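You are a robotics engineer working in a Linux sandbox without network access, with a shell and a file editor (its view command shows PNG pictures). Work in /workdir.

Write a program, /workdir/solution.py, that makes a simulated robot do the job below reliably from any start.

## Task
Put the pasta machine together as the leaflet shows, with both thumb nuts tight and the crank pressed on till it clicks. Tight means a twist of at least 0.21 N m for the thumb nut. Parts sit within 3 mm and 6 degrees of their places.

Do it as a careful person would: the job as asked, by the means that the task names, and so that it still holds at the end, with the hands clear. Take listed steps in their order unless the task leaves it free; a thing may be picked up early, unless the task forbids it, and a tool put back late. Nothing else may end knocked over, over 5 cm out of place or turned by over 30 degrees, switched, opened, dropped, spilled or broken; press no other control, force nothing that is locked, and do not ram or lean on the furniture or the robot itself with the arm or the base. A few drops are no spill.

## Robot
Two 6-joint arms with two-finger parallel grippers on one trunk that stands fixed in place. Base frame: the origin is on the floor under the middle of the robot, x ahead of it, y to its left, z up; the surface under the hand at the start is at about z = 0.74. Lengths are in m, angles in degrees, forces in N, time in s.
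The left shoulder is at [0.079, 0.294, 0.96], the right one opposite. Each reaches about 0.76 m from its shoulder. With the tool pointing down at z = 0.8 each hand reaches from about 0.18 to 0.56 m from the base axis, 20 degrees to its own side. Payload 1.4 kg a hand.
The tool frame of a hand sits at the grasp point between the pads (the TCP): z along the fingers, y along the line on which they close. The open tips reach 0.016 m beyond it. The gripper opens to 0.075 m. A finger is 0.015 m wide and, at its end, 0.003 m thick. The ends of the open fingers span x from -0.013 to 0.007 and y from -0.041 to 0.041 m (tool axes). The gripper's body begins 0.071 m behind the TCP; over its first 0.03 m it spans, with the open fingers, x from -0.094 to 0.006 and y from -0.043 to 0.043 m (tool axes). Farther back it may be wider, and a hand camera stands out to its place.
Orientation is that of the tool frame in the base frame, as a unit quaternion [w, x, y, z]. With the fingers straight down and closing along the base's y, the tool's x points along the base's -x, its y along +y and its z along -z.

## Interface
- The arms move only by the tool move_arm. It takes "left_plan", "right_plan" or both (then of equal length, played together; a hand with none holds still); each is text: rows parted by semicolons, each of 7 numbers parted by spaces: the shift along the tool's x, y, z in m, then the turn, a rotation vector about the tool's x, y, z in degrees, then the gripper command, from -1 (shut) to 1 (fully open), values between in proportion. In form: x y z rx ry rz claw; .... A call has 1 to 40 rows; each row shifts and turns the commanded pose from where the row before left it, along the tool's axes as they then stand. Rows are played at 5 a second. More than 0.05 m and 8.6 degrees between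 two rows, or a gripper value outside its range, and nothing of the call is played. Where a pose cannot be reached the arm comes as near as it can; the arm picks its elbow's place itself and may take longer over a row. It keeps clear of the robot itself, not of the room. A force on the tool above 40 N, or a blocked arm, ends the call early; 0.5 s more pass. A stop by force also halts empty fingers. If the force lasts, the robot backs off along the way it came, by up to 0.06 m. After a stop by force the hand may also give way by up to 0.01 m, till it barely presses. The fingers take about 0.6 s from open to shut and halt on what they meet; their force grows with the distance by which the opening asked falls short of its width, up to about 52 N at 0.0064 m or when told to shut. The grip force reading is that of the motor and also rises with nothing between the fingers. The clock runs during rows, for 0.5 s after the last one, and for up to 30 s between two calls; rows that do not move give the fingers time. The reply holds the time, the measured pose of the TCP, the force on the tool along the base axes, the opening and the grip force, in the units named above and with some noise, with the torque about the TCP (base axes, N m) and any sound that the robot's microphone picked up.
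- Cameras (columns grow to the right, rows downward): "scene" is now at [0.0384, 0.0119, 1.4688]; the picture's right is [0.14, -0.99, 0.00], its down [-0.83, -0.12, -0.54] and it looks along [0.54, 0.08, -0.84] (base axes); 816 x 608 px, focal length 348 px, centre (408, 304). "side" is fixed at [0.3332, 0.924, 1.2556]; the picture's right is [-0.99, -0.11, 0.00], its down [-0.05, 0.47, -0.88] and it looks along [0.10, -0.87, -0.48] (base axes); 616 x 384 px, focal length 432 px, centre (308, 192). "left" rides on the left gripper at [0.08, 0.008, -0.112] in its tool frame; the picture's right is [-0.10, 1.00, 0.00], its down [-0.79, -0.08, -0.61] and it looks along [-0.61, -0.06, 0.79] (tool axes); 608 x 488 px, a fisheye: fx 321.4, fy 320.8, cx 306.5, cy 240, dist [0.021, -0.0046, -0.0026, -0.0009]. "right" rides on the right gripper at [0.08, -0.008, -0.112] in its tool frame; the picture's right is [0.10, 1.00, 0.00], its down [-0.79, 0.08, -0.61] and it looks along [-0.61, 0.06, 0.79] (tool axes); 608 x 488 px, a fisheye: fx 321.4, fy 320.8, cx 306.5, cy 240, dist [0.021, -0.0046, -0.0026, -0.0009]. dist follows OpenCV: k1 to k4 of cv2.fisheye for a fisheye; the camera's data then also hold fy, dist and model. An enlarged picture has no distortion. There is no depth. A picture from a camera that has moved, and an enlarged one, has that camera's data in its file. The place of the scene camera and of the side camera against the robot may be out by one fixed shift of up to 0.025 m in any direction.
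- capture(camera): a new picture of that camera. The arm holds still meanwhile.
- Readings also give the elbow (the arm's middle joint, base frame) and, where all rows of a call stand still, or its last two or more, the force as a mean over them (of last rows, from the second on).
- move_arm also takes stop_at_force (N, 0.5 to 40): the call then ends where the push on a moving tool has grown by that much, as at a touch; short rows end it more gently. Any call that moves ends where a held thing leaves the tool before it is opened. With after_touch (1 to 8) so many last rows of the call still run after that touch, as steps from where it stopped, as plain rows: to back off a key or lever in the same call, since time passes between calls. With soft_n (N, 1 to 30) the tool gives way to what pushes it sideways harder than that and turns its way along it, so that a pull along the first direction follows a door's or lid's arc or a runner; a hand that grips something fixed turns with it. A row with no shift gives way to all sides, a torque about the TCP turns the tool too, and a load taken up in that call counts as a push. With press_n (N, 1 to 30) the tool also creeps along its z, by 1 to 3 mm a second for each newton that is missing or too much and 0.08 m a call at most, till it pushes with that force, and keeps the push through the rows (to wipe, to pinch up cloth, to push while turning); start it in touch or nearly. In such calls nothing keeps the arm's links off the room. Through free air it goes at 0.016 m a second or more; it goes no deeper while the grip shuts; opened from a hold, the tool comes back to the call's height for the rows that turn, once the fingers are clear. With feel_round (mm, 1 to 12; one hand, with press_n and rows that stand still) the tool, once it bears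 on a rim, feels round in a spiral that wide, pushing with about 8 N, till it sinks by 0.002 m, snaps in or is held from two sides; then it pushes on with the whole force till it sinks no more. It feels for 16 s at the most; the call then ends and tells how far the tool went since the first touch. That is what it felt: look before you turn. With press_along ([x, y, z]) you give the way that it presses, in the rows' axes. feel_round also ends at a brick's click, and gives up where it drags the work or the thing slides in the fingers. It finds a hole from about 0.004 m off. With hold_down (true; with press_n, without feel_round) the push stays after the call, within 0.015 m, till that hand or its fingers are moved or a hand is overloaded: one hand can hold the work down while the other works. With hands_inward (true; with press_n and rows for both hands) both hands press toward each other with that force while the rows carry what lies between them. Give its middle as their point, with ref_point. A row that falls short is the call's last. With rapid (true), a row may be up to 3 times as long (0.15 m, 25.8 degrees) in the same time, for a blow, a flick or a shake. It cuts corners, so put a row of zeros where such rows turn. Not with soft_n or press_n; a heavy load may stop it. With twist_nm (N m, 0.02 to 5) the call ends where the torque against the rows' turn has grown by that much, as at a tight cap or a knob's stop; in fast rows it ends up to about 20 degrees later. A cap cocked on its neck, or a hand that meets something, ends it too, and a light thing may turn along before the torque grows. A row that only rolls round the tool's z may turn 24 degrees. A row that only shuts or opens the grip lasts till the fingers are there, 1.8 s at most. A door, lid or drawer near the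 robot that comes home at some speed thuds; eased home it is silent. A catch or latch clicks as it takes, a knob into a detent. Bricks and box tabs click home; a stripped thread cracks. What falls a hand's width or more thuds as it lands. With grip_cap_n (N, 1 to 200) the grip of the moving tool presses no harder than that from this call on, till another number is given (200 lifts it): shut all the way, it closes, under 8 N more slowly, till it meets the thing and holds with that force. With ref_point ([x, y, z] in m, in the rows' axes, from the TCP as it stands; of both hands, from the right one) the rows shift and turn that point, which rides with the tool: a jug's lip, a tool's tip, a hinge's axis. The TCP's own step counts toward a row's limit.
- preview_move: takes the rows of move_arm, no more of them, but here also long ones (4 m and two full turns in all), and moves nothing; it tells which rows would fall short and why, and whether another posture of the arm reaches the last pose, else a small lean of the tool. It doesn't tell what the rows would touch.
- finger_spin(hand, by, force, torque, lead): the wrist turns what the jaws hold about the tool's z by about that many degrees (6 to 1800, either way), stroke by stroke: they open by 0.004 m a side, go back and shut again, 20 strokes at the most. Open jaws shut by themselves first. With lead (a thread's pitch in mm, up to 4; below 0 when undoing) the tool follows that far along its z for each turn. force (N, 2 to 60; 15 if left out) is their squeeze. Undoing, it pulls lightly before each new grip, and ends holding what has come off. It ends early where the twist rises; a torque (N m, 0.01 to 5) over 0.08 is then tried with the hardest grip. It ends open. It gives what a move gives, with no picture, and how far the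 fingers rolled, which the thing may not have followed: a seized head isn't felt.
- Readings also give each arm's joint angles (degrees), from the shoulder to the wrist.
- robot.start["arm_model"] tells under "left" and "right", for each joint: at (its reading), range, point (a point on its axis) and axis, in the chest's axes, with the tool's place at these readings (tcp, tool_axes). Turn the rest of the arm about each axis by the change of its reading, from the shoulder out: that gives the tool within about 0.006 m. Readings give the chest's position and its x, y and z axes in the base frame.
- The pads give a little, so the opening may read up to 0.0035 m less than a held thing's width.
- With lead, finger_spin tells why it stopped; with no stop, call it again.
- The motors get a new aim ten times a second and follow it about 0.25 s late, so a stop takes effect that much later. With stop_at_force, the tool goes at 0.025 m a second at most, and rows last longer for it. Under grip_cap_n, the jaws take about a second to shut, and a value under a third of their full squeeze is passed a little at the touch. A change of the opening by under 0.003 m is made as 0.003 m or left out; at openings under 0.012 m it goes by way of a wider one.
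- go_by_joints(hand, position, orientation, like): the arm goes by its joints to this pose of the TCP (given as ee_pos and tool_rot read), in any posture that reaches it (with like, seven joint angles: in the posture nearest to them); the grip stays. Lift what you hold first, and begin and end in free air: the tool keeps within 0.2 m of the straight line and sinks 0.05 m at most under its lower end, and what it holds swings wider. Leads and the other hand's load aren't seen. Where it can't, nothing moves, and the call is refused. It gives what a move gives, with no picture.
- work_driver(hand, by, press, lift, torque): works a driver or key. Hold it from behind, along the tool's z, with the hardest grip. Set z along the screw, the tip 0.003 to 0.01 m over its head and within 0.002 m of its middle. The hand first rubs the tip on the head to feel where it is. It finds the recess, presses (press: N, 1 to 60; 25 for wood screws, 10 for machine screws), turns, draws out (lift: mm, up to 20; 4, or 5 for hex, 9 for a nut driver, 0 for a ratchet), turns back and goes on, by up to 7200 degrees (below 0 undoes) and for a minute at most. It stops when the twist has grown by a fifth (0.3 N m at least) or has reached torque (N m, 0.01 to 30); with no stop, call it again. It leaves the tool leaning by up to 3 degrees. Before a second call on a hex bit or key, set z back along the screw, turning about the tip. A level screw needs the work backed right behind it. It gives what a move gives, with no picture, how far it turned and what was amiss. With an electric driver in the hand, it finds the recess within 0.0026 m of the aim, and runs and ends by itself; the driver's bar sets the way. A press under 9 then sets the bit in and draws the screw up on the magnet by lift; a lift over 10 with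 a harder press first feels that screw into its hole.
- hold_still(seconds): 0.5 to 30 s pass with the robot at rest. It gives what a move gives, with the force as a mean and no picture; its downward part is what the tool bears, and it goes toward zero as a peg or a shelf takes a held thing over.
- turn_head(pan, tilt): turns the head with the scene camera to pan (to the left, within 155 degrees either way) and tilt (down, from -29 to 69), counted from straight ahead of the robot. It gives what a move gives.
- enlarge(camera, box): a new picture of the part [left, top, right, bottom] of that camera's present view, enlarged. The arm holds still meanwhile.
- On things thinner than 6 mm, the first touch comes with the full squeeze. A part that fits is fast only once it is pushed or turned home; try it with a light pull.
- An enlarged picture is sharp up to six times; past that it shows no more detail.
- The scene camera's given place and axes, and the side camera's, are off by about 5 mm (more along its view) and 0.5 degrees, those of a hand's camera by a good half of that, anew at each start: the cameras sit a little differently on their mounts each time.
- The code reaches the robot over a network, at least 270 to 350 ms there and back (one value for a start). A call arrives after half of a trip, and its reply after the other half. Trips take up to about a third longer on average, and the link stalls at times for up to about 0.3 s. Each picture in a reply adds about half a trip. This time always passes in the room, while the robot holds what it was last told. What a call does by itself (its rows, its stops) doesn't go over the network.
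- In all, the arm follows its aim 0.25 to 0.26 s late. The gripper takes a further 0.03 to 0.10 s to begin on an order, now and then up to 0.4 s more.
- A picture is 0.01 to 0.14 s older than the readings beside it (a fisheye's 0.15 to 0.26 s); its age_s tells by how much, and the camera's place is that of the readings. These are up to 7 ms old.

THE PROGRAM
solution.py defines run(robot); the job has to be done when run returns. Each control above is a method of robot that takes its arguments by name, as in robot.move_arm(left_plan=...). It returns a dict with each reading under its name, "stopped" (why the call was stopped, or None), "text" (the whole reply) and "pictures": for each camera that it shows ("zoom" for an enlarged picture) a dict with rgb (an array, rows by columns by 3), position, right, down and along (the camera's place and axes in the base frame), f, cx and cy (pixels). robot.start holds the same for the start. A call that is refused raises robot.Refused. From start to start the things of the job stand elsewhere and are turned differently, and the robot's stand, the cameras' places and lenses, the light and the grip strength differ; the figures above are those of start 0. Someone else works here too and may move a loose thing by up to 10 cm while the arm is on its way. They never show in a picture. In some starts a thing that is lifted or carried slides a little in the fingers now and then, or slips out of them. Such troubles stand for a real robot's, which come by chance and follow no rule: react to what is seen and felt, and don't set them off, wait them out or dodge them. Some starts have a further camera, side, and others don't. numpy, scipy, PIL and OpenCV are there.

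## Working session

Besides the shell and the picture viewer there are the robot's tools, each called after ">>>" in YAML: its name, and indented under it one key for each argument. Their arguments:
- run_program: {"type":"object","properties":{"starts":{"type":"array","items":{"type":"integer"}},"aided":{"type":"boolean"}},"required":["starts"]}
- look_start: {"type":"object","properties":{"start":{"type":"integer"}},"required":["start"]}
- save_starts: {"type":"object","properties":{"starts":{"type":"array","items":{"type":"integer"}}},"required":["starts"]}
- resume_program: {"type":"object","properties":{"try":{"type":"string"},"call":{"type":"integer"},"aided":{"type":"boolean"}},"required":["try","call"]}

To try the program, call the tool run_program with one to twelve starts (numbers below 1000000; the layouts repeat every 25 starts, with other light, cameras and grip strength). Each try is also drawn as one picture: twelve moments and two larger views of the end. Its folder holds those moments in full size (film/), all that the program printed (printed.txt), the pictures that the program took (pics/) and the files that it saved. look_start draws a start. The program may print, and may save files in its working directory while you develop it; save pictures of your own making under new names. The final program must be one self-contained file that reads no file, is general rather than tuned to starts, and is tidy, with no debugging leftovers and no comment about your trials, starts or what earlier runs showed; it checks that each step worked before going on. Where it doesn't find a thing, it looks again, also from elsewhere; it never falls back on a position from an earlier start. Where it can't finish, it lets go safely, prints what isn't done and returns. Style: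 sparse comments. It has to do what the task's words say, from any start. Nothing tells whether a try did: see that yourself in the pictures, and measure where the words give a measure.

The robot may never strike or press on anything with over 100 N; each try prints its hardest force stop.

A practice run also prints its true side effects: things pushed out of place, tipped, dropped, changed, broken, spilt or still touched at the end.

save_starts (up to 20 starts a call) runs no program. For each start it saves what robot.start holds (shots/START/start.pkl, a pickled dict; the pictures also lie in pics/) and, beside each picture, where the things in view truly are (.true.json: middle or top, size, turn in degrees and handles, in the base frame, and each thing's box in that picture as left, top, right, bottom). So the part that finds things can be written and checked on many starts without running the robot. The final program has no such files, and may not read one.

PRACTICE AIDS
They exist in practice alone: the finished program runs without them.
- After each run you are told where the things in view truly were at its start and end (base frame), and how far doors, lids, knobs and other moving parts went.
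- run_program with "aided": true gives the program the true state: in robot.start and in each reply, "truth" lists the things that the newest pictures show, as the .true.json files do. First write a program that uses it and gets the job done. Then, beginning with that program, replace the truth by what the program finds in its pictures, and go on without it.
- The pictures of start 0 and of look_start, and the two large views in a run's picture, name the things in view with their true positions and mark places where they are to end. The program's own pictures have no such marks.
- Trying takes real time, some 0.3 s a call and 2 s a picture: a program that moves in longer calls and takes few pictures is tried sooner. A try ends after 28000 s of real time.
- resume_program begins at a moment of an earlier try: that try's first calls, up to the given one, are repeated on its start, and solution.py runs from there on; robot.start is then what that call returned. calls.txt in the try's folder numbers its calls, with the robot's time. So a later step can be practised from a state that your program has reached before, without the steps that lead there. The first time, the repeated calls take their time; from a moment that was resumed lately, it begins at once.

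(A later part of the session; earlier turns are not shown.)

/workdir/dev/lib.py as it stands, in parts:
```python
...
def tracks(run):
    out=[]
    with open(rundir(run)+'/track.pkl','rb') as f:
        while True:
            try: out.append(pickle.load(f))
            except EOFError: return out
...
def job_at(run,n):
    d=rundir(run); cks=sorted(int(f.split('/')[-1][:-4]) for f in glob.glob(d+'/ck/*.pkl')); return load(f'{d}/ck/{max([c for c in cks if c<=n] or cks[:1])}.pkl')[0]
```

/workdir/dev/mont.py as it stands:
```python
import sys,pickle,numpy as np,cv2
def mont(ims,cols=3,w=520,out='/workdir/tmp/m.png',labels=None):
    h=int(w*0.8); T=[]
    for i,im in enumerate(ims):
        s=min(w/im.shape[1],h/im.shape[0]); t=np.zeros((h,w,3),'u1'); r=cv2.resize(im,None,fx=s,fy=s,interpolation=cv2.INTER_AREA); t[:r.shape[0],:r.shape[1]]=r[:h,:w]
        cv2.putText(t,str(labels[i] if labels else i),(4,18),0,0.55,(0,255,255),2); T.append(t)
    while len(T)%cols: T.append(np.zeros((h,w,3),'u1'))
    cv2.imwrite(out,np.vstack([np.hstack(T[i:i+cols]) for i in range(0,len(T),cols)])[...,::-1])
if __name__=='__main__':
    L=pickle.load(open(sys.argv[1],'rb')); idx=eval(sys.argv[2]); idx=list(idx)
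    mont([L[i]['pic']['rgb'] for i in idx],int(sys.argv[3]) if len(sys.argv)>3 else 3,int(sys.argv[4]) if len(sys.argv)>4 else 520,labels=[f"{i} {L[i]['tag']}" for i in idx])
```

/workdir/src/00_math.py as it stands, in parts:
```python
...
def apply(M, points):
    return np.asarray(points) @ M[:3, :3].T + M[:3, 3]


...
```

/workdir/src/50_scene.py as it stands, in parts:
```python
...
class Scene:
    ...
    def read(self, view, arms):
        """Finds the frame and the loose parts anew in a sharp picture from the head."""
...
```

```bash
cd /workdir; for s in 100 101 106 108 119; do echo $s $(grep UNDONE runs/043_start$s/log.txt) $(grep -c snap runs/043_start$s/raw.txt) $(grep -E "^[0-9]+ tightened" runs/043_start$s/log.txt | cut -d' ' -f3-); done; grep -v " way " runs/043_start102/log.txt | sed -n '/MARK lower back\|plan lower/,$p' | cut -c1-170 | head -120
```

```text
100 1068 UNDONE () 1 2212.50 30.00 0.58 2205.00 45.00 0.49
101 1011 UNDONE () 1 2190.00 45.00 0.46 2197.50 52.50 0.51
106 961 UNDONE () 1 2205.00 60.00 0.57 2205.00 67.50 0.59
108 995 UNDONE () 1 2190.00 45.00 0.58 2212.50 67.50 0.64
119 1149 UNDONE () 1 2205.00 37.50 0.45 2212.50 67.50 0.60
97 plan lower front roller [0.56 0.54 0.77] 0.57 (0 53) False
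100 SEE spot grooved roller 0.45 0.54 [-3.64 1.24 3.62] 1.11
105 at grip [-1.27 -0.97 -0.56] [0.08 -0.10 0.76 -0.34 -0.14 0.02]
106 gripped 30.50 30.40 [-1.42 -0.48 0.46]
108 lifted 30.50 [0.02 -0.90 0.50 -0.71 0.08 -0.00] [-1.30 -0.60 -3.30]
109 SEE held grooved roller 0.47 [0.21 -0.50 0.14] [-0.02 0.11 -0.09] 1.00 1
109 MARK taken t=233 real=467 cpu=87
109 shortfall 0
111 SEE held grooved roller 0.46 [0.20 -0.05 -0.33] [0.01 0.17 0.04] 1.00 0.50
111 SEE aim 0.68 [0.40 -0.75 0.40] [-0.34 0.01 0.09]
113 SETBACK the left arm was stopped: stopped in row 2 (left hand): the held thing left the tool; the commanded pose is now the measured one
113 SETBACK the grooved roller has slipped out of the hand
127 SURVEY [386.07 213.91] -95.28 guar0.57 groo0.50 groo0.20 feed0.95 keep0.79 keep0.66 driv0.54 smoo0.42 bloc0.91 bloc0.89 bloc0.82 bloc0.77 gear0.46 gear0.46 gear0.39 g
127 plan lower front roller [0.62 0.54 0.77] 2.17 (0 43) False
130 SEE spot grooved roller 0.53 0.53 [-3.86 0.86 3.50] 0.90
134 at grip [0.05 -1.46 2.17] [0.01 -0.28 -0.27 0.04 -0.50 -0.55]
135 gripped 30.20 30.40 [-0.33 0.93 1.45]
137 lifted 30.20 [0.01 -0.65 -0.73 -0.67 -0.52 -0.70] [-1.90 -2.10 -3.20]
138 SEE held grooved roller 0.58 [-1.98 -0.50 -0.87] [0.00 -0.38 -0.22] 1.00 1
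138 MARK taken t=303 real=596 cpu=129
138 shortfall 0
141 SEE held grooved roller 0.44 [0.96 0.04 0.38] [0.00 0.97 0.04] 1.00 0.50
141 SEE aim 0.73 [-0.71 -1.50 0.51] [-0.33 0.07 -0.11]
147 SETBACK the left arm was stopped: something is in its way
151 SEE held grooved roller 0.58 [-0.13 0.01 0.36] [-0.00 -1.02 -0.14] 1.00 0.50
154 laid 0 [0.70 1.67 1.07]
170 SURVEY [386.07 213.90] -95.28 guar0.57 groo0.53 groo0.27 feed0.95 keep0.79 keep0.66 driv0.55 smoo0.41 bloc0.90 bloc0.89 bloc0.82 bloc0.76 gear0.50 gear0.43 gear0.38 g
170 plan lower back roller [0.43 0.53 0.77] 2.49 (0 175) False
173 SEE spot drive roller 0.52 0.41 [-2.95 0.59 1.95] 0.62
179 at grip [0.27 0.05 0.35] [0.42 -0.01 0.06 0.12 0.34 0.40]
180 gripped 30.20 30.40 [0.91 0.75 0.35]
181 lifted 30.20 [0.39 -0.15 -0.03 0.31 0.41 0.32] [-0.50 -0.50 -3.30]
182 SEE held drive roller 0.38 [-0.25 -0.44 -0.09] [-0.06 -0.04 -0.23] 1.00 1
182 MARK taken t=393 real=748 cpu=170
182 shortfall 0
184 SEE held drive roller 0.44 [0.00 0.01 -0.13] [-0.00 0.04 -0.00] 1.00 0.50
184 SEE aim 0.40 [0.21 2.03 0.45] [-0.07 0.23 0.26]
188 hover 72.41 [-1.56 -0.52 0.00] [0.36 -0.20 0.53 0.13 0.11 0.01]
189 SEE held drive roller 0.41 [0.06 -0.03 -0.06] [0.00 0.02 -0.00] 1.00 0.50
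189 SEE aim 0.42 [-1.06 -1.70 0.10] [-0.02 -0.00 -0.30]
189 MARK hover t=405 real=770 cpu=174
190 peck 0 60.90 -> 60.31 [-0.00 0.00 0.00] [-0.10 -0.97 0.00] [-0.30 0.03 0.37]
191 peck 0 42.31 -> 42.98 [-0.00 0.00 0.00] [0.71 0.01 0.00] [-0.18 0.02 -0.02]
192 peck 0 24.98 -> 26.30 [-0.00 0.00 0.00] [0.68 0.10 0.00] [-0.15 0.08 -0.04]
193 peck 0 8.30 -> 9.75 [-0.00 0.00 0.00] [0.50 0.11 0.00] [-0.11 0.11 -0.05]
194 peck 0 -5.00 -> -0.99 [-0.00 0.00 0.00] [0.66 0.20 0.00] [-0.12 0.11 0.00]
195 shove -1.41 [0.52 0.30 0.00]
196 SEE held drive roller 0.43 [0.09 -0.00 0.11] [-0.01 -0.30 -0.03] 0.66 0.09392
196 SEE aim 0.48 [-0.23 0.10 0.33] [-0.05 0.16 0.08]
196 home? -1.81 [0.68 0.54 0.00]
200 SEE seated lower back roller 0.41 [0.48 -0.15 -0.64] [0.00 0.27 -0.06] 0.62
200 MARK lower back roller t=423 real=800 cpu=176
200 plan lower front roller [0.61 0.54 0.77] 3.88 (0 29) False
203 SEE spot grooved roller 0.51 0.53 [0.99 3.66 -0.68] 2.05
208 at grip [0.26 -0.29 -0.18] [0.47 0.06 0.55 -0.01 -0.05 0.49]
209 gripped 30.20 30.40 [2.05 0.74 0.41]
211 SETBACK the left arm was stopped: stopped in row 4 (left hand): the held thing left the tool; the commanded pose is now the measured one
211 SETBACK the grooved roller has slipped out of the hand
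225 SURVEY [385.99 213.93] -95.27 guar0.57 groo0.44 groo0.26 feed0.95 keep0.79 keep0.66 smoo0.41 bloc0.90 bloc0.89 bloc0.83 bloc0.77 gear0.48 gear0.45 gear0.39 gear0.37 c
225 plan lower front roller [0.62 0.54 0.77] 5.89 (0 31) False
227 SEE spot grooved roller 0.48 0.56 [-3.27 -0.22 1.54] 1.16
232 at grip [1.21 2.05 -0.40] [0.11 -0.74 0.70 -0.73 -0.01 0.46]
233 gripped 30.20 30.40 [1.97 2.91 -0.62]
235 lifted 30.20 [0.10 -1.30 0.06 -0.68 -0.09 0.39] [-6.50 -3.20 -2.90]
236 SEE held grooved roller 0.57 [-1.45 -0.42 -0.51] [0.00 0.15 -0.36] 1.00 1
236 MARK taken t=499 real=928 cpu=219
236 shortfall 0
239 SEE held grooved roller 0.48 [0.09 -0.02 -0.18] [0.00 0.10 0.05] 1.00 0.50
239 SEE aim 0.66 [-0.12 -0.76 0.85] [-0.22 -0.13 0.22]
245 SETBACK the left arm was stopped: something is in its way
249 SEE held grooved roller 0.48 [0.26 0.03 -0.01] [-0.00 -0.12 0.13] 1.00 0.50
253 laid 0 [2.39 1.12 8.04]
256 laid 1 [0.66 1.11 5.17]
260 laid 2 [1.66 2.58 5.84]
263 laid 3 [0.58 0.36 1.64]
279 SURVEY [386.02 213.94] -95.26 guar0.57 groo0.48 groo0.26 feed0.95 keep0.79 keep0.66 smoo0.40 bloc0.90 bloc0.89 bloc0.83 bloc0.77 gear0.49 gear0.44 gear0.42 gear0.38 c
279 plan lower front roller [0.62 0.54 0.77] 5.95 (0 77) False
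282 SEE spot grooved roller 0.52 0.54 [-0.42 1.16 2.38] 0.65
284 at grip [-0.16 -0.17 -1.00] [-0.05 0.43 0.22 0.32 -0.15 -0.30]
285 gripped 30.50 30.40 [0.54 -0.37 0.46]
287 lifted 30.50 [-0.15 -0.15 -0.03 0.34 0.35 -0.30] [-6.20 -0.80 -3.10]
288 SEE held grooved roller 0.67 [-0.43 0.07 -1.73] [-0.19 -1.21 -0.18] 1.00 1
288 MARK taken t=596 real=1102 cpu=255
288 shortfall 0
291 SEE held grooved roller 0.57 [1.80 -0.25 1.20] [0.03 -2.39 0.05] 1.00 1.00
291 SEE aim 0.49 [0.19 -1.61 0.58] [-0.62 -0.41 -0.37]
294 SETBACK the left arm was stopped: something is in its way
297 SEE held grooved roller 0.64 [-0.12 -0.04 0.04] [-0.03 -0.38 -0.04] 1.00 0.50
299 laid 0 [0.51 0.85 2.07]
315 SURVEY [386.05 213.94] -95.26 guar0.57 groo0.52 groo0.27 feed0.95 keep0.79 keep0.66 smoo0.42 bloc0.90 bloc0.88 bloc0.83 bloc0.78 gear0.50 gear0.44 gear0.41 gear0.37 c
315 plan lower front roller [0.62 0.54 0.77] 6.69 (0 81) False
318 SEE spot grooved roller 0.62 0.59 [1.22 1.48 -1.74] 0.47
324 at grip [1.38 -0.16 0.07] [-0.03 0.15 0.92 -0.42 0.18 0.02]
325 gripped 30.20 30.40 [1.57 0.77 1.09]
327 lifted 30.20 [-0.07 -0.44 -0.09 -0.11 -0.11 -0.06] [-3.10 -0.90 -4.40]
328 SEE held grooved roller 0.57 [0.02 -0.55 1.21] [-0.05 3.32 -0.17] 1.00 1
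328 MARK taken t=679 real=1259 cpu=290
328 shortfall 0
330 SEE held grooved roller 0.48 [0.05 0.04 -0.06] [-0.01 0.08 -0.02] 1.00 0.50
330 SEE aim 0.64 [0.53 0.87 0.59] [-0.05 0.07 0.32]
336 SETBACK the left arm was stopped: something is in its way
339 SEE held grooved roller 0.55 [-0.38 -0.11 -1.85] [0.05 3.80 0.12] 1.00 0.50
341 laid 0 [0.20 -1.31 0.92]
357 SURVEY [386.06 213.95] -95.26 guar0.58 groo0.43 groo0.27 feed0.95 keep0.79 keep0.66 smoo0.46 bloc0.90 bloc0.89 bloc0.83 bloc0.79 gear0.54 gear0.44 gear0.40 gear0.37 c
357 plan lower front roller [0.62 0.54 0.77] 7.06 (0 80) False
360 SEE spot grooved roller 0.47 0.41 [-3.33 2.05 3.64] 0.92
363 at grip [-0.07 -0.04 -0.29] [-0.14 0.10 0.40 -0.01 -0.15 0.29]
364 gripped 30.00 30.40 [-0.36 0.24 -0.20]
366 lifted 30.00 [-0.13 -0.73 0.34 -0.26 -0.04 0.17] [-1.80 -0.70 -3.10]
367 SEE held grooved roller 0.55 [0.43 -0.64 0.48] [-0.18 0.28 -0.30] 1.00 1
367 MARK taken t=763 real=1403 cpu=327
367 shortfall 0
369 SEE held grooved roller 0.47 [1.26 0.15 -1.73] [0.19 -2.85 0.36] 1.00 0.50
369 SEE aim 0.52 [0.13 -0.74 0.51] [-0.40 0.09 0.12]
375 SETBACK the left arm was stopped: something is in its way
379 SEE held grooved roller 0.55 [0.86 0.01 -0.20] [0.01 0.17 0.02] 1.00 0.50
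382 laid 0 [1.93 0.17 5.45]
384 laid 1 [5.72 1.99 7.31]
388 laid 2 [-0.60 0.23 1.75]
404 SURVEY [386.00 213.92] -95.25 guar0.57 groo0.47 groo0.26 feed0.95 keep0.79 keep0.66 smoo0.38 bloc0.90 bloc0.88 bloc0.82 bloc0.78 gear0.48 gear0.45 gear0.41 gear0.38 c
```

```bash
cd /workdir; cat > /tmp/a.py <<'E'
from lib import *
ims=[]
for n in (127,170,225):
    sc=job_at('043_start102',n).scene; im=cv2.imread(f'/workdir/runs/043_start102/see/{n:04d}_survey.jpg'); print(im.shape)
    ims.append(im)
h,w=ims[0].shape[:2]
cv2.imwrite('/workdir/tmp/m.png',np.vstack([cv2.resize(i,(1200,int(1200*h/w))) for i in ims[::2]]))
E
./py /tmp/a.py; ls runs/043_start102/see | head -80 | tr '\n' ' '
```

```text
(1257, 2199, 3)
(1257, 2199, 3)
(1257, 2199, 3)
0018_survey.jpg 0021_cal.jpg 0021_cal.pkl 0024_cal.jpg 0024_cal.pkl 0027_cal.jpg 0027_cal.pkl 0030_cal.jpg 0030_cal.pkl 0033_cal.jpg 0033_cal.pkl 0036_cal.jpg 0036_cal.pkl 0039_cal.jpg 0039_cal.pkl 0042_cal.jpg 0042_cal.pkl 0046_cal.jpg 0046_cal.pkl 0049_cal.jpg 0049_cal.pkl 0052_cal.jpg 0052_cal.pkl 0055_cal.jpg 0055_cal.pkl 0058_cal.jpg 0058_cal.pkl 0061_cal.jpg 0061_cal.pkl 0064_cal.jpg 0064_cal.pkl 0067_cal.jpg 0067_cal.pkl 0070_frame.jpg 0070_frame.pkl 0082_located.jpg 0082_located.pkl 0084_frame.jpg 0084_frame.pkl 0097_located.jpg 0097_located.pkl 0100_spot.jpg 0100_spot.pkl 0109_held.jpg 0109_held.pkl 0111_aim.jpg 0111_aim.pkl 0111_held.jpg 0111_held.pkl 0127_survey.jpg 0130_spot.jpg 0130_spot.pkl 0138_held.jpg 0138_held.pkl 0141_aim.jpg 0141_aim.pkl 0141_held.jpg 0141_held.pkl 0151_held.jpg 0151_held.pkl 0170_survey.jpg 0173_spot.jpg 0173_spot.pkl 0182_held.jpg 0182_held.pkl 0184_aim.jpg 0184_aim.pkl 0184_held.jpg 0184_held.pkl 0189_aim.jpg 0189_aim.pkl 0189_held.jpg 0189_held.pkl 0196_aim.jpg 0196_aim.pkl 0196_held.jpg 0196_held.pkl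 0200_seated.jpg 0200_seated.pkl 0203_spot.jpg 
```

View /workdir/tmp/m.png

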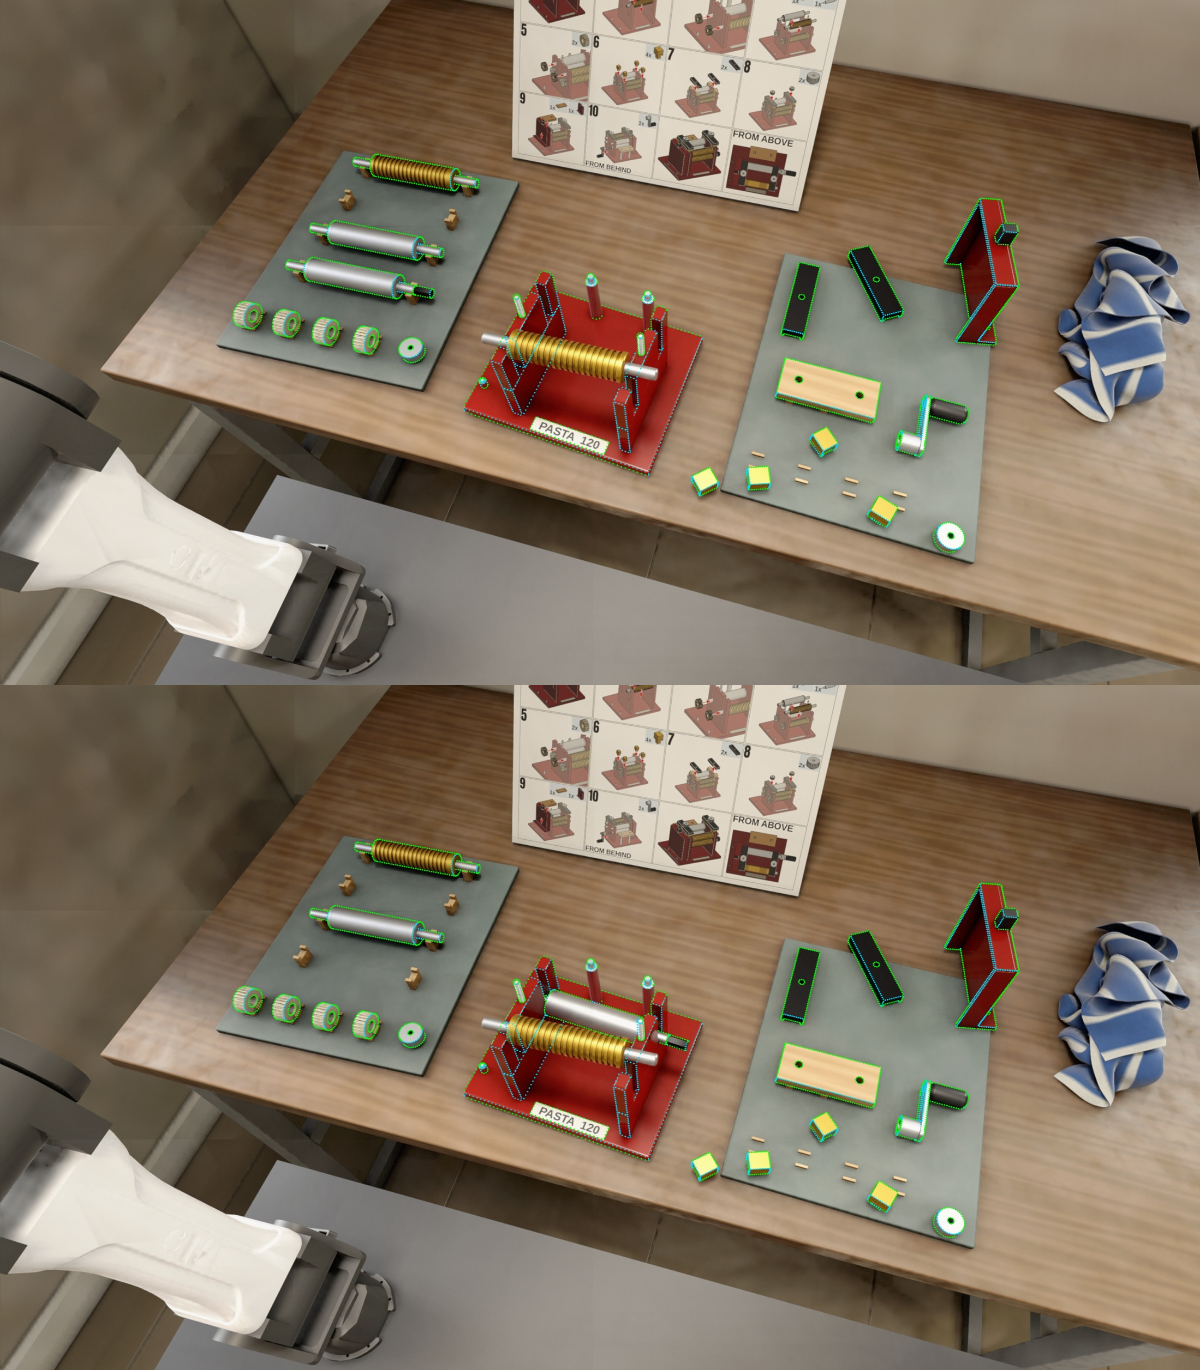

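```bash
cd /workdir; grep -v " way " runs/043_start109/log.txt | sed -n '/MARK lower back gear\|MARK lower front gear/,$p' | cut -c1-190 | grep -v -E "peck|SEE aim|SEE held|hover|shove|home\?|shortfall" | head -75
```

```text
561 MARK lower front gear t=1063 real=2211 cpu=343
561 plan lower back gear [0.33 0.55 0.76] 1.20 (0 12) False
564 SEE spot gear 0.47 0.58 [-1.61 1.31 1.68] 1.53
568 at grip [0.61 -0.42 0.50] [-0.42 0.29 -0.37 0.31 -0.45 -0.01]
569 gripped 29.40 31.00 [0.12 -0.82 -0.36]
570 lifted 29.40 [-0.33 -0.03 -0.25 0.27 -0.44 0.06] [1.40 0.60 -2.10]
571 MARK taken t=1078 real=2231 cpu=345
589 SEE seated lower back gear 0.40 [0.34 0.02 -1.60] [0.00 0.91 0.28] 0.20
591 SEE seated lower back gear 0.50 [0.38 0.13 -1.13] [0.00 1.40 0.39] 0.19
591 MARK lower back gear t=1110 real=2283 cpu=350
591 plan upper back roller [0.47 0.57 0.77] 1.81 (0 81) False
593 SEE spot smooth roller 0.43 0.50 [-1.72 0.64 3.08] 1.80
597 at grip [-0.78 -0.67 -0.59] [-0.19 0.27 -0.25 -0.08 -0.33 -0.12]
598 gripped 30.30 30.40 [-0.55 0.26 -0.63]
600 lifted 30.30 [-0.27 -0.07 -0.57 0.21 -0.38 -0.08] [5.90 4.00 -4.50]
601 MARK taken t=1127 real=2305 cpu=354
618 SEE seated upper back roller 0.53 [-0.22 -0.28 -1.26] [0.00 -0.05 -0.09] 0.63
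618 MARK upper back roller t=1161 real=2362 cpu=359
621 SEE hunt grooved roller [0.57 -0.22 0.75] (0.17 0.14)
622 SEE spot grooved roller 0.16 0.21 [-4.06 41.03 0.18] 28.12
623 SEE spot grooved roller 0.09187 0.11 [3.80 -0.02 0.02] 7.96
625 SEE hunt grooved roller [0.39 -0.05 0.76] (0.20 0.19)
626 SEE spot grooved roller 0.17 0.25 [0.01 0.22 0.09] 0.34
627 SEE spot grooved roller 0.11 0.18 [0.22 -1.21 0.26] 3.01
630 SEE hunt grooved roller [0.40 0.58 0.76] (0.19 0.17)
631 SEE spot grooved roller 0.18 0.25 [-19.71 -32.92 0.36] 6.68
632 SEE spot grooved roller 0.12 0.28 [-28.29 5.90 0.62] 3.60
635 SEE hunt grooved roller [0.72 -0.19 0.75] ()
638 SEE hunt grooved roller [0.60 0.53 0.76] ()
641 SEE hunt grooved roller [0.35 -0.24 0.75] (0.20 0.14)
642 SEE spot grooved roller 0.14 0.23 [0.14 0.18 -0.28] 3.11
643 SEE spot grooved roller 0.11 0.0974 [-3.56 0.01 0.60] 2.19
646 SEE hunt grooved roller [0.37 0.45 0.75] ()
648 SEE hunt grooved roller [0.57 0.73 0.75] (0.18 0.16)
649 SEE spot grooved roller 0.13 0.20 [-0.20 0.10 0.07] 1.20
650 SEE spot grooved roller 0.15 0.22 [-1.15 0.03 -0.47] 3.72
652 SEE hunt grooved roller [0.63 0.04 0.75] (0.21 0.20)
653 SEE spot grooved roller 0.07526 0.07411 [-18.19 -19.74 -0.72] 3.88
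654 SEE spot grooved roller 0.13 0.29 [3.45 -13.18 0.50] 8.58
656 SEE hunt grooved roller [0.33 0.68 0.75] (0.18 0.15)
657 SEE spot grooved roller 0.17 0.28 [0.04 0.52 -0.60] 0.75
658 SEE spot grooved roller 0.14 0.29 [-0.00 -1.05 0.78] 0.26
660 SEE hunt grooved roller [0.55 0.29 0.75] ()
663 SEE hunt grooved roller [0.60 -0.29 0.75] (0.16)
664 SEE spot grooved roller 0.08976 0.14 [-6.89 -3.04 -0.81] 6.98
667 SEE hunt grooved roller [0.30 0.01 0.75] (0.26 0.22)
668 SEE spot grooved roller 0.23 0.18 [1.50 -0.08 0.31] 1.18
669 SEE spot grooved roller 0.16 0.29 [-1.20 -16.65 -0.34] 9.12
671 SEE spot grooved roller 0.16 0.16 [11.38 -0.55 -0.40] 6.12
673 SEE hunt grooved roller [0.28 0.44 0.75] (0.19 0.15)
674 SEE spot grooved roller 0.15 0.26 [4.39 -30.65 0.69] 4.86
675 SEE spot grooved roller 0.18 0.27 [-19.66 2.27 0.32] 0.87
678 SEE hunt grooved roller [0.57 -0.15 0.76] (0.22 0.20)
679 SEE spot grooved roller 0.12 0.20 [1.89 -0.12 -0.12] 5.27
680 SEE spot grooved roller 0.18 0.39 [-15.19 1.66 -3.80] 3.40
683 SEE hunt grooved roller [0.64 0.27 0.75] (0.16)
684 SEE spot grooved roller 0.19 0.29 [5.80 -20.40 0.52] 7.55
686 SEE spot grooved roller 0.17 0.31 [-4.41 8.87 -0.73] 2.17
688 SEE hunt grooved roller [0.51 0.08 0.75] (0.19)
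689 SEE spot grooved roller 0.12 0.21 [-4.32 0.79 -0.65] 1.89
691 SEE hunt grooved roller [0.35 0.78 0.75] (0.21 0.17)
692 SEE spot grooved roller 0.15 0.30 [-19.38 -0.32 1.12] 9.40
693 SEE spot grooved roller 0.14 0.20 [-0.22 -0.86 0.17] 2.40
696 SEE hunt grooved roller [0.37 -0.33 0.75] (0.20 0.18)
697 SEE spot grooved roller 0.15 0.29 [-0.12 -15.48 0.09] 0.97
698 SEE spot grooved roller 0.13 0.25 [0.09 -0.00 -0.11] 1.07
701 SEE hunt grooved roller [0.70 0.03 0.75] (0.14 0.14)
702 SEE spot grooved roller 0.18 0.36 [-8.88 -27.28 -6.87] 4.41
703 SEE spot grooved roller 0.0839 0.09142 [5.50 1.96 0.28] 4.43
705 SEE hunt grooved roller [0.27 0.18 0.75] ()
708 SEE hunt grooved roller [0.70 -0.27 0.75] (0.16 0.14)
709 SEE spot grooved roller 0.15 0.17 [0.30 -1.82 -1.11] 0.97
710 SEE spot grooved roller 0.11 0.20 [1.06 -5.47 -0.00] 0.18
712 SEE hunt grooved roller [0.35 -0.14 0.76] (0.15 0.14)
713 SEE spot grooved roller 0.12 0.12 [7.27 0.45 -1.46] 1.51
```

```bash
cd /workdir; grep -v -E "SEE hunt|peck|shove" runs/043_start109/log.txt | awk '$1>=90 && $1<=540' | cut -c1-150 | grep -v -E "SEE aim|SEE held|hover|home\?|shortfall|at grip|gripped| way " | head -70; ls runs/043_start109/see | grep survey | head -8
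```

```text
97 SURVEY [399.45 225.43] -88.53 guar0.61 groo0.54 groo0.19 feed0.66 keep0.81 keep0.68 driv0.53 smoo0.43 bloc0.83 bloc0.82 bloc0.53 bloc0.34 gear0.46 
97 plan lower front roller [0.59 0.58 0.77] 2.07 (0 43) False
100 SEE spot grooved roller 0.47 0.57 [-3.03 2.79 2.80] 1.75
107 lifted 30.40 [-0.41 -0.75 0.41 -0.82 -0.68 -0.61] [-2.50 -1.60 -3.50]
108 MARK taken t=279 real=586 cpu=135
114 SETBACK the left arm was stopped: something is in its way
122 laid 0 [0.86 -1.41 3.28]
126 laid 1 [0.77 -0.28 6.10]
129 laid 2 [0.52 -0.51 2.32]
139 SURVEY [399.51 225.47] -88.52 guar0.61 groo0.48 groo0.28 feed0.65 keep0.81 keep0.68 driv0.53 smoo0.42 bloc0.83 bloc0.81 bloc0.54 bloc0.34 gear0.46
139 plan lower back roller [0.41 0.55 0.77] 3.21 (0 175) False
141 SEE spot drive roller 0.48 0.38 [-4.79 3.50 2.02] 1.28
149 lifted 30.40 [-0.43 0.17 -0.36 1.04 -0.13 -0.32] [4.10 2.80 -3.30]
150 MARK taken t=375 real=756 cpu=181
171 SEE seated lower back roller 0.39 [0.69 -0.22 -0.27] [-0.00 0.08 -0.11] 0.62
171 MARK lower back roller t=412 real=819 cpu=187
171 plan lower front roller [0.59 0.58 0.77] 3.51 (0 29) False
174 SEE spot grooved roller 0.43 0.52 [-2.93 3.88 3.54] 1.59
183 lifted 30.40 [-0.58 -0.22 -0.67 0.15 0.18 -0.25] [0.30 0.40 -3.00]
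184 MARK taken t=435 real=850 cpu=191
190 SETBACK the left arm was stopped: something is in its way
196 laid 0 [1.00 -0.15 4.77]
200 laid 1 [-0.03 0.95 4.83]
203 laid 2 [0.85 -0.64 4.48]
207 laid 3 [2.37 -0.52 4.40]
211 laid 4 [-1.30 0.02 4.53]
215 laid 5 [1.80 0.72 5.22]
219 laid 6 [-0.40 -2.28 5.55]
223 laid 7 [0.24 -1.18 5.20]
224 SETBACK the grooved roller does not come to rest
230 laid 0 [0.83 0.33 9.18]
234 laid 1 [-0.94 0.24 8.37]
238 laid 2 [0.67 2.20 8.20]
242 laid 3 [-1.29 -0.79 3.63]
246 laid 4 [-4.30 -2.13 4.16]
250 laid 5 [0.89 1.03 4.33]
254 laid 6 [5.11 3.72 9.28]
258 laid 7 [2.21 0.94 8.95]
260 SETBACK the grooved roller does not come to rest
266 laid 0 [-2.18 -0.87 3.64]
270 laid 1 [-3.24 -0.39 3.68]
274 laid 2 [-0.95 -0.97 4.33]
278 laid 3 [3.00 2.25 9.35]
282 laid 4 [3.63 3.14 9.10]
286 laid 5 [-0.37 -0.92 3.68]
290 laid 6 [-3.22 -2.35 3.80]
294 laid 7 [-2.23 -1.06 4.38]
295 SETBACK the grooved roller does not come to rest
301 laid 0 [-1.55 0.20 6.04]
305 laid 1 [-2.44 -1.42 4.55]
309 laid 2 [-0.27 -0.58 4.78]
311 laid 3 [-0.45 0.44 5.24]
315 laid 4 [-2.99 -1.06 5.09]
319 laid 5 [2.12 1.57 5.49]
322 SETBACK the left arm was stopped: something is in its way
329 laid 0 [1.92 1.39 9.22]
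333 laid 1 [-2.30 -0.47 3.89]
337 laid 2 [-0.51 -0.34 4.19]
340 laid 3 [-0.21 0.01 4.93]
344 laid 4 [1.77 2.11 9.84]
347 SETBACK the left arm was stopped: something is in its way
353 laid 0 [-0.81 -0.58 4.22]
357 laid 1 [-1.82 -0.14 4.06]
360 laid 2 [-0.44 0.69 4.59]
364 laid 3 [0.31 -0.25 4.51]
368 laid 4 [1.29 0.70 9.68]
372 laid 5 [0.72 1.42 4.58]
376 laid 6 [-2.52 -1.16 3.84]
380 laid 7 [-1.70 -1.19 4.75]
381 SETBACK the grooved roller does not come to rest
0012_survey.jpg
0097_survey.jpg
0139_survey.jpg
0443_survey.jpg
0454_survey.jpg
0503_survey.jpg
0744_survey.jpg
0873_survey.jpg
```

```bash
cd /workdir; grep -v -E "SEE hunt|peck|shove" runs/043_start109/log.txt | awk '($1>=70 && $1<=97) || ($1>381 && $1<=540)' | cut -c1-190 | grep -v -E "SEE aim|SEE held|hover|home\?|shortfall|at grip|gripped|laid" | head -50; cat > /tmp/a.py <<'E'
from lib import *
ims=[]
for n in (97,443,454,503):
    im=cv2.imread(f'/workdir/runs/043_start109/see/{n:04d}_survey.jpg'); h,w=im.shape[:2]; ims.append(cv2.resize(im[int(.1*h):int(.85*h),:int(.65*w)],(640,420),interpolation=cv2.INTER_AREA))
cv2.imwrite('/workdir/tmp/m.png',np.vstack([np.hstack(ims[:2]),np.hstack(ims[2:])]))
E
./py /tmp/a.py
```

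```text
70 pulled 3 4 12.48 5.56 2.20 -0.11 11.34 4.84 13.70 [-5.70 0.00 -15.40] None
71 pulled 3 4 0.55 6.26 2.81 -3.86 11.58 4.83 12.00 [4.20 -3.70 -12.20] None
72 pulled 3 4 6.26 3.74 2.36 1.29 11.63 4.44 12.40 [-8.70 1.00 -9.70] None
75 way left 4 29.97 1 42.07 42.07 4.07 0
78 SEE located [399.22 225.25] -88.55
78 MARK pulled t=191 real=433 cpu=87
78 stand [49.10] 49.10 0 [0.40 0.23] -88.55
78 plan lower front roller [0.53 0.58 0.77] 0.56 (0 53) False
78 way left 1 42.07 2 18.20 27.84 4.46 0
81 SEE spot grooved roller 0.46 0.55 [-3.83 2.79 2.98] 1.54
86 lifted 30.40 [0.00 -0.69 0.26 -0.81 0.16 0.43] [-5.40 -3.60 -3.70]
87 MARK taken t=212 real=468 cpu=95
87 way left 1 31.93 1 24.82 24.82 1.60 1
89 SETBACK the left arm was stopped: stopped in row 26 (left hand): the held thing left the tool; the commanded pose is now the measured one
89 SETBACK the grooved roller has slipped out of the hand
89 way left 1 30.00 1 42.07 42.07 5.00 0
97 SURVEY [399.45 225.43] -88.53 guar0.61 groo0.54 groo0.19 feed0.66 keep0.81 keep0.68 driv0.53 smoo0.43 bloc0.83 bloc0.82 bloc0.53 bloc0.34 gear0.46 gear0.44 gear0.40 gear0.39 cran0.46 nut0
97 plan lower front roller [0.59 0.58 0.77] 2.07 (0 43) False
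97 way left 1 42.07 1 29.00 29.00 5.00 0
413 SETBACK the grooved roller does not come to rest
413 way left 1 29.50 1 29.50 29.50 5.50 0
435 way left 1 29.50 1 42.07 42.07 5.00 0
443 SURVEY [399.43 225.45] -88.54 guar0.60 groo0.42 groo0.27 feed0.66 keep0.81 keep0.68 bloc0.83 bloc0.82 bloc0.54 bloc0.34 gear0.49 gear0.45 gear0.45 gear0.39 cran0.45 nut0.59 nut0.30
443 plan lower front roller [0.47 0.57 0.77] 4.66 (0 28) False
443 way left 1 42.07 1 29.50 29.50 5.50 0
446 SEE spot grooved roller 0.15 0.63 [-8.57 -44.54 54.03] 39.18
446 SETBACK the grooved roller is not where it was seen
446 way left 1 29.50 1 42.07 42.07 5.50 0
454 SURVEY [399.43 225.45] -88.54 guar0.61 groo0.50 feed0.66 keep0.81 keep0.68 smoo0.32 bloc0.83 bloc0.82 bloc0.54 bloc0.34 gear0.49 gear0.46 gear0.44 gear0.39 cran0.45 nut0.61 nut0.31
454 plan lower front roller [0.42 0.56 0.77] 4.30 (0 28) False
454 way left 1 42.07 1 29.50 29.50 5.50 0
457 SEE spot grooved roller 0.43 0.53 [-1.57 5.84 -1.11] 2.27
464 lifted 30.40 [-0.18 0.23 -0.13 -0.07 0.72 0.23] [0.30 -0.30 -2.90]
465 MARK taken t=878 real=1916 cpu=294
465 way left 2 26.97 1 21.30 21.30 3.00 1
474 SETBACK the left arm was stopped: something is in its way
474 way left 3 21.78 3 17.33 29.50 5.50 1
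495 way left 1 29.50 1 42.07 42.07 5.50 0
503 SURVEY [399.58 225.47] -88.53 guar0.62 groo0.43 feed0.65 keep0.81 keep0.69 smoo0.39 bloc0.83 bloc0.81 bloc0.54 bloc0.34 gear0.48 gear0.46 gear0.44 gear0.39 cran0.46 nut0.58 nut0.32
503 plan lower front roller [0.42 0.57 0.76] 4.71 (0 79) False
503 way left 1 42.07 1 22.07 22.07 2.66 0
505 SEE spot grooved roller 0.47 0.58 [0.15 2.80 2.96] 0.51
514 lifted 30.40 [-0.46 -0.29 -0.33 0.28 -0.41 -0.20] [5.70 3.70 -3.50]
515 MARK taken t=981 real=2087 cpu=332
515 way left 2 26.69 1 24.82 24.82 3.00 1
533 SEE seated lower front roller 0.46 [-0.68 -0.47 -0.44] [-0.00 0.16 -0.07] 0.54
533 MARK lower front roller t=1015 real=2145 cpu=336
533 plan lower front gear [0.33 0.50 0.76] 1.20 (0 12) False
533 way left 3 27.50 1 29.50 29.50 2.23 1
536 SEE spot gear 0.46 0.58 [-1.22 0.87 0.90] 1.78
```

View /workdir/tmp/m.png

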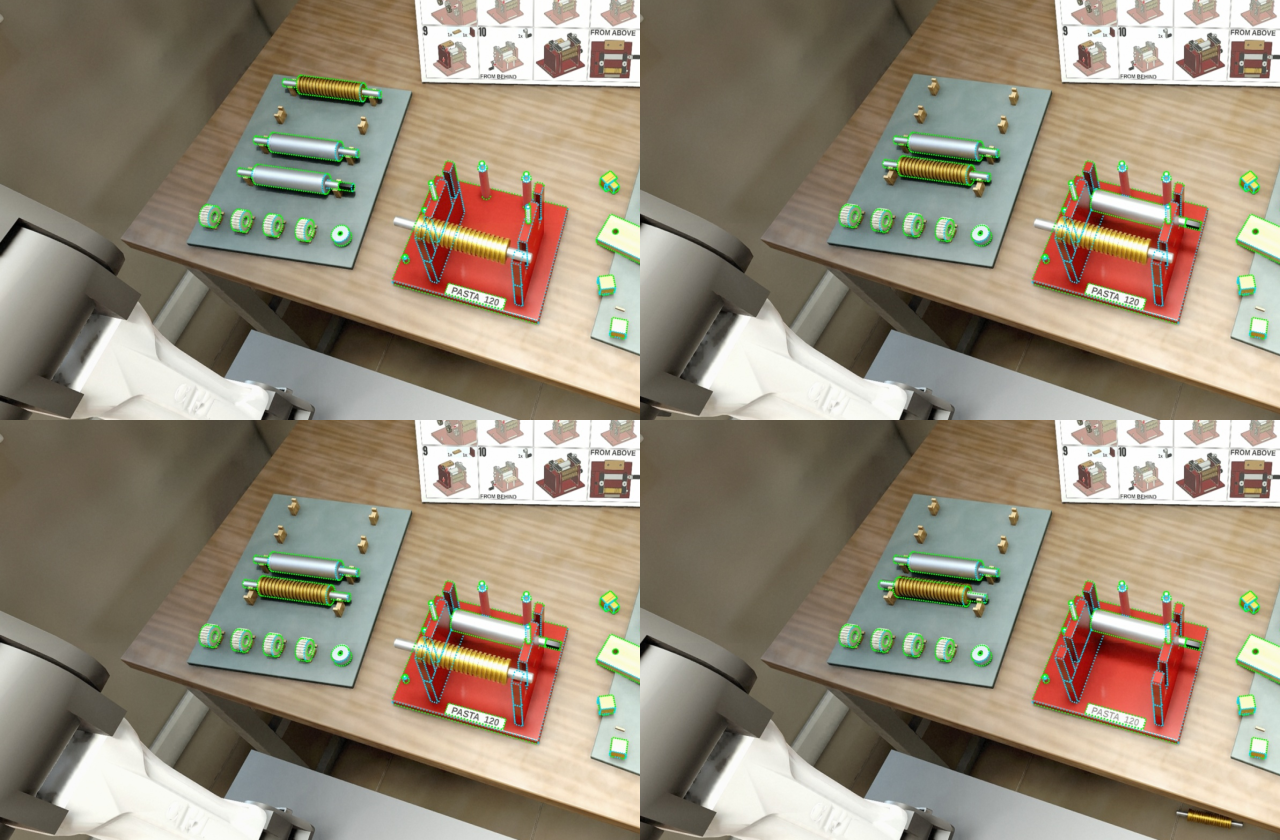

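```bash
cd /workdir; cat > /tmp/a.py <<'E'
from lib import *
import re
for d in sorted(glob.glob('/workdir/runs/03[89]_*')+glob.glob('/workdir/runs/04[013]_*')):
    L=open(d+'/log.txt').read().split('\n'); T=None
    for i,l in enumerate(L):
        if 'has slipped' in l or ('left the tool' in l and 'has slipped' not in L[i+1]):
            n=int(l.split()[0]); T=T or tracks(d); tr=[t for t in T if t['n']<=n][-1]
            try: sc=job_at(d,n).scene; p=apply(inv(sc.frame),tr['pose'][:3,3])*1e3
            except Exception as e: p=None
            prev=[x.split()[1]+('_'+x.split()[2] if x.split()[1] in('SEE','MARK') else '') for x in L[max(0,i-4):i-1]]
            print(d.split('/')[-1],n,l.split('SETBACK')[-1][4:20],None if p is None else np.round(p).astype(int),prev)
E
./py /tmp/a.py
```

```text
038_start28 369  block has slipp [314  43  68] ['gripped', 'lifted', 'MARK_taken']
038_start28 504  nut has slipped [-139  -67  124] ['gripped', 'lifted', 'MARK_taken']
039_start40 470  keeper has slip [269 270  59] ['SEE_spot', 'at', 'gripped']
039_start40 712  nut has slipped [-132  -30  148] ['SEE_held', 'MARK_taken', 'way']
039_start45 184  drive roller ha [-344   -8   71] ['SEE_spot', 'at', 'gripped']
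039_start45 385  block has slipp [345  -3  78] ['SEE_spot', 'at', 'gripped']
039_start45 533  block has slipp [160  -8  76] ['SEE_held', 'MARK_taken', 'way']
039_start47 833  crank has slipp [311  55  98] ['SEE_held', 'MARK_taken', 'way']
040_start50 431  block has slipp [-125   14  173] ['MARK_taken', 'shortfall', 'way']
040_start50 622  keeper has slip [-275 -197  133] ['MARK_taken', 'shortfall', 'way']
040_start50 660  keeper has slip [-300 -195  194] ['MARK_taken', 'shortfall', 'way']
040_start50 712  keeper has slip [-344 -219   66] ['SEE_spot', 'at', 'gripped']
040_start73 199  smooth roller h [289 119  69] ['SEE_spot', 'at', 'gripped']
041_start79 882  crank has slipp [213 309  68] ['SEE_spot', 'at', 'gripped']
041_start93 968  guard has slipp [ 57 216 182] ['shortfall', 'SETBACK', 'way']
041_start94 553  keeper has slip [180  28  64] ['MARK_taken', 'shortfall', 'way']
041_start98 469  keeper has slip [286 156  60] ['SEE_spot', 'at', 'gripped']
043_start102 113  grooved roller  [ 16 -48 175] ['way', 'SEE_held', 'SEE_aim']
043_start102 211  grooved roller  [-327  201   81] ['SEE_spot', 'at', 'gripped']
043_start109 89  grooved roller  [ 12 -60 208] ['MARK_taken', 'shortfall', 'way']
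043_start113 343  block has slipp [314 -76  78] ['SEE_spot', 'at', 'gripped']
```

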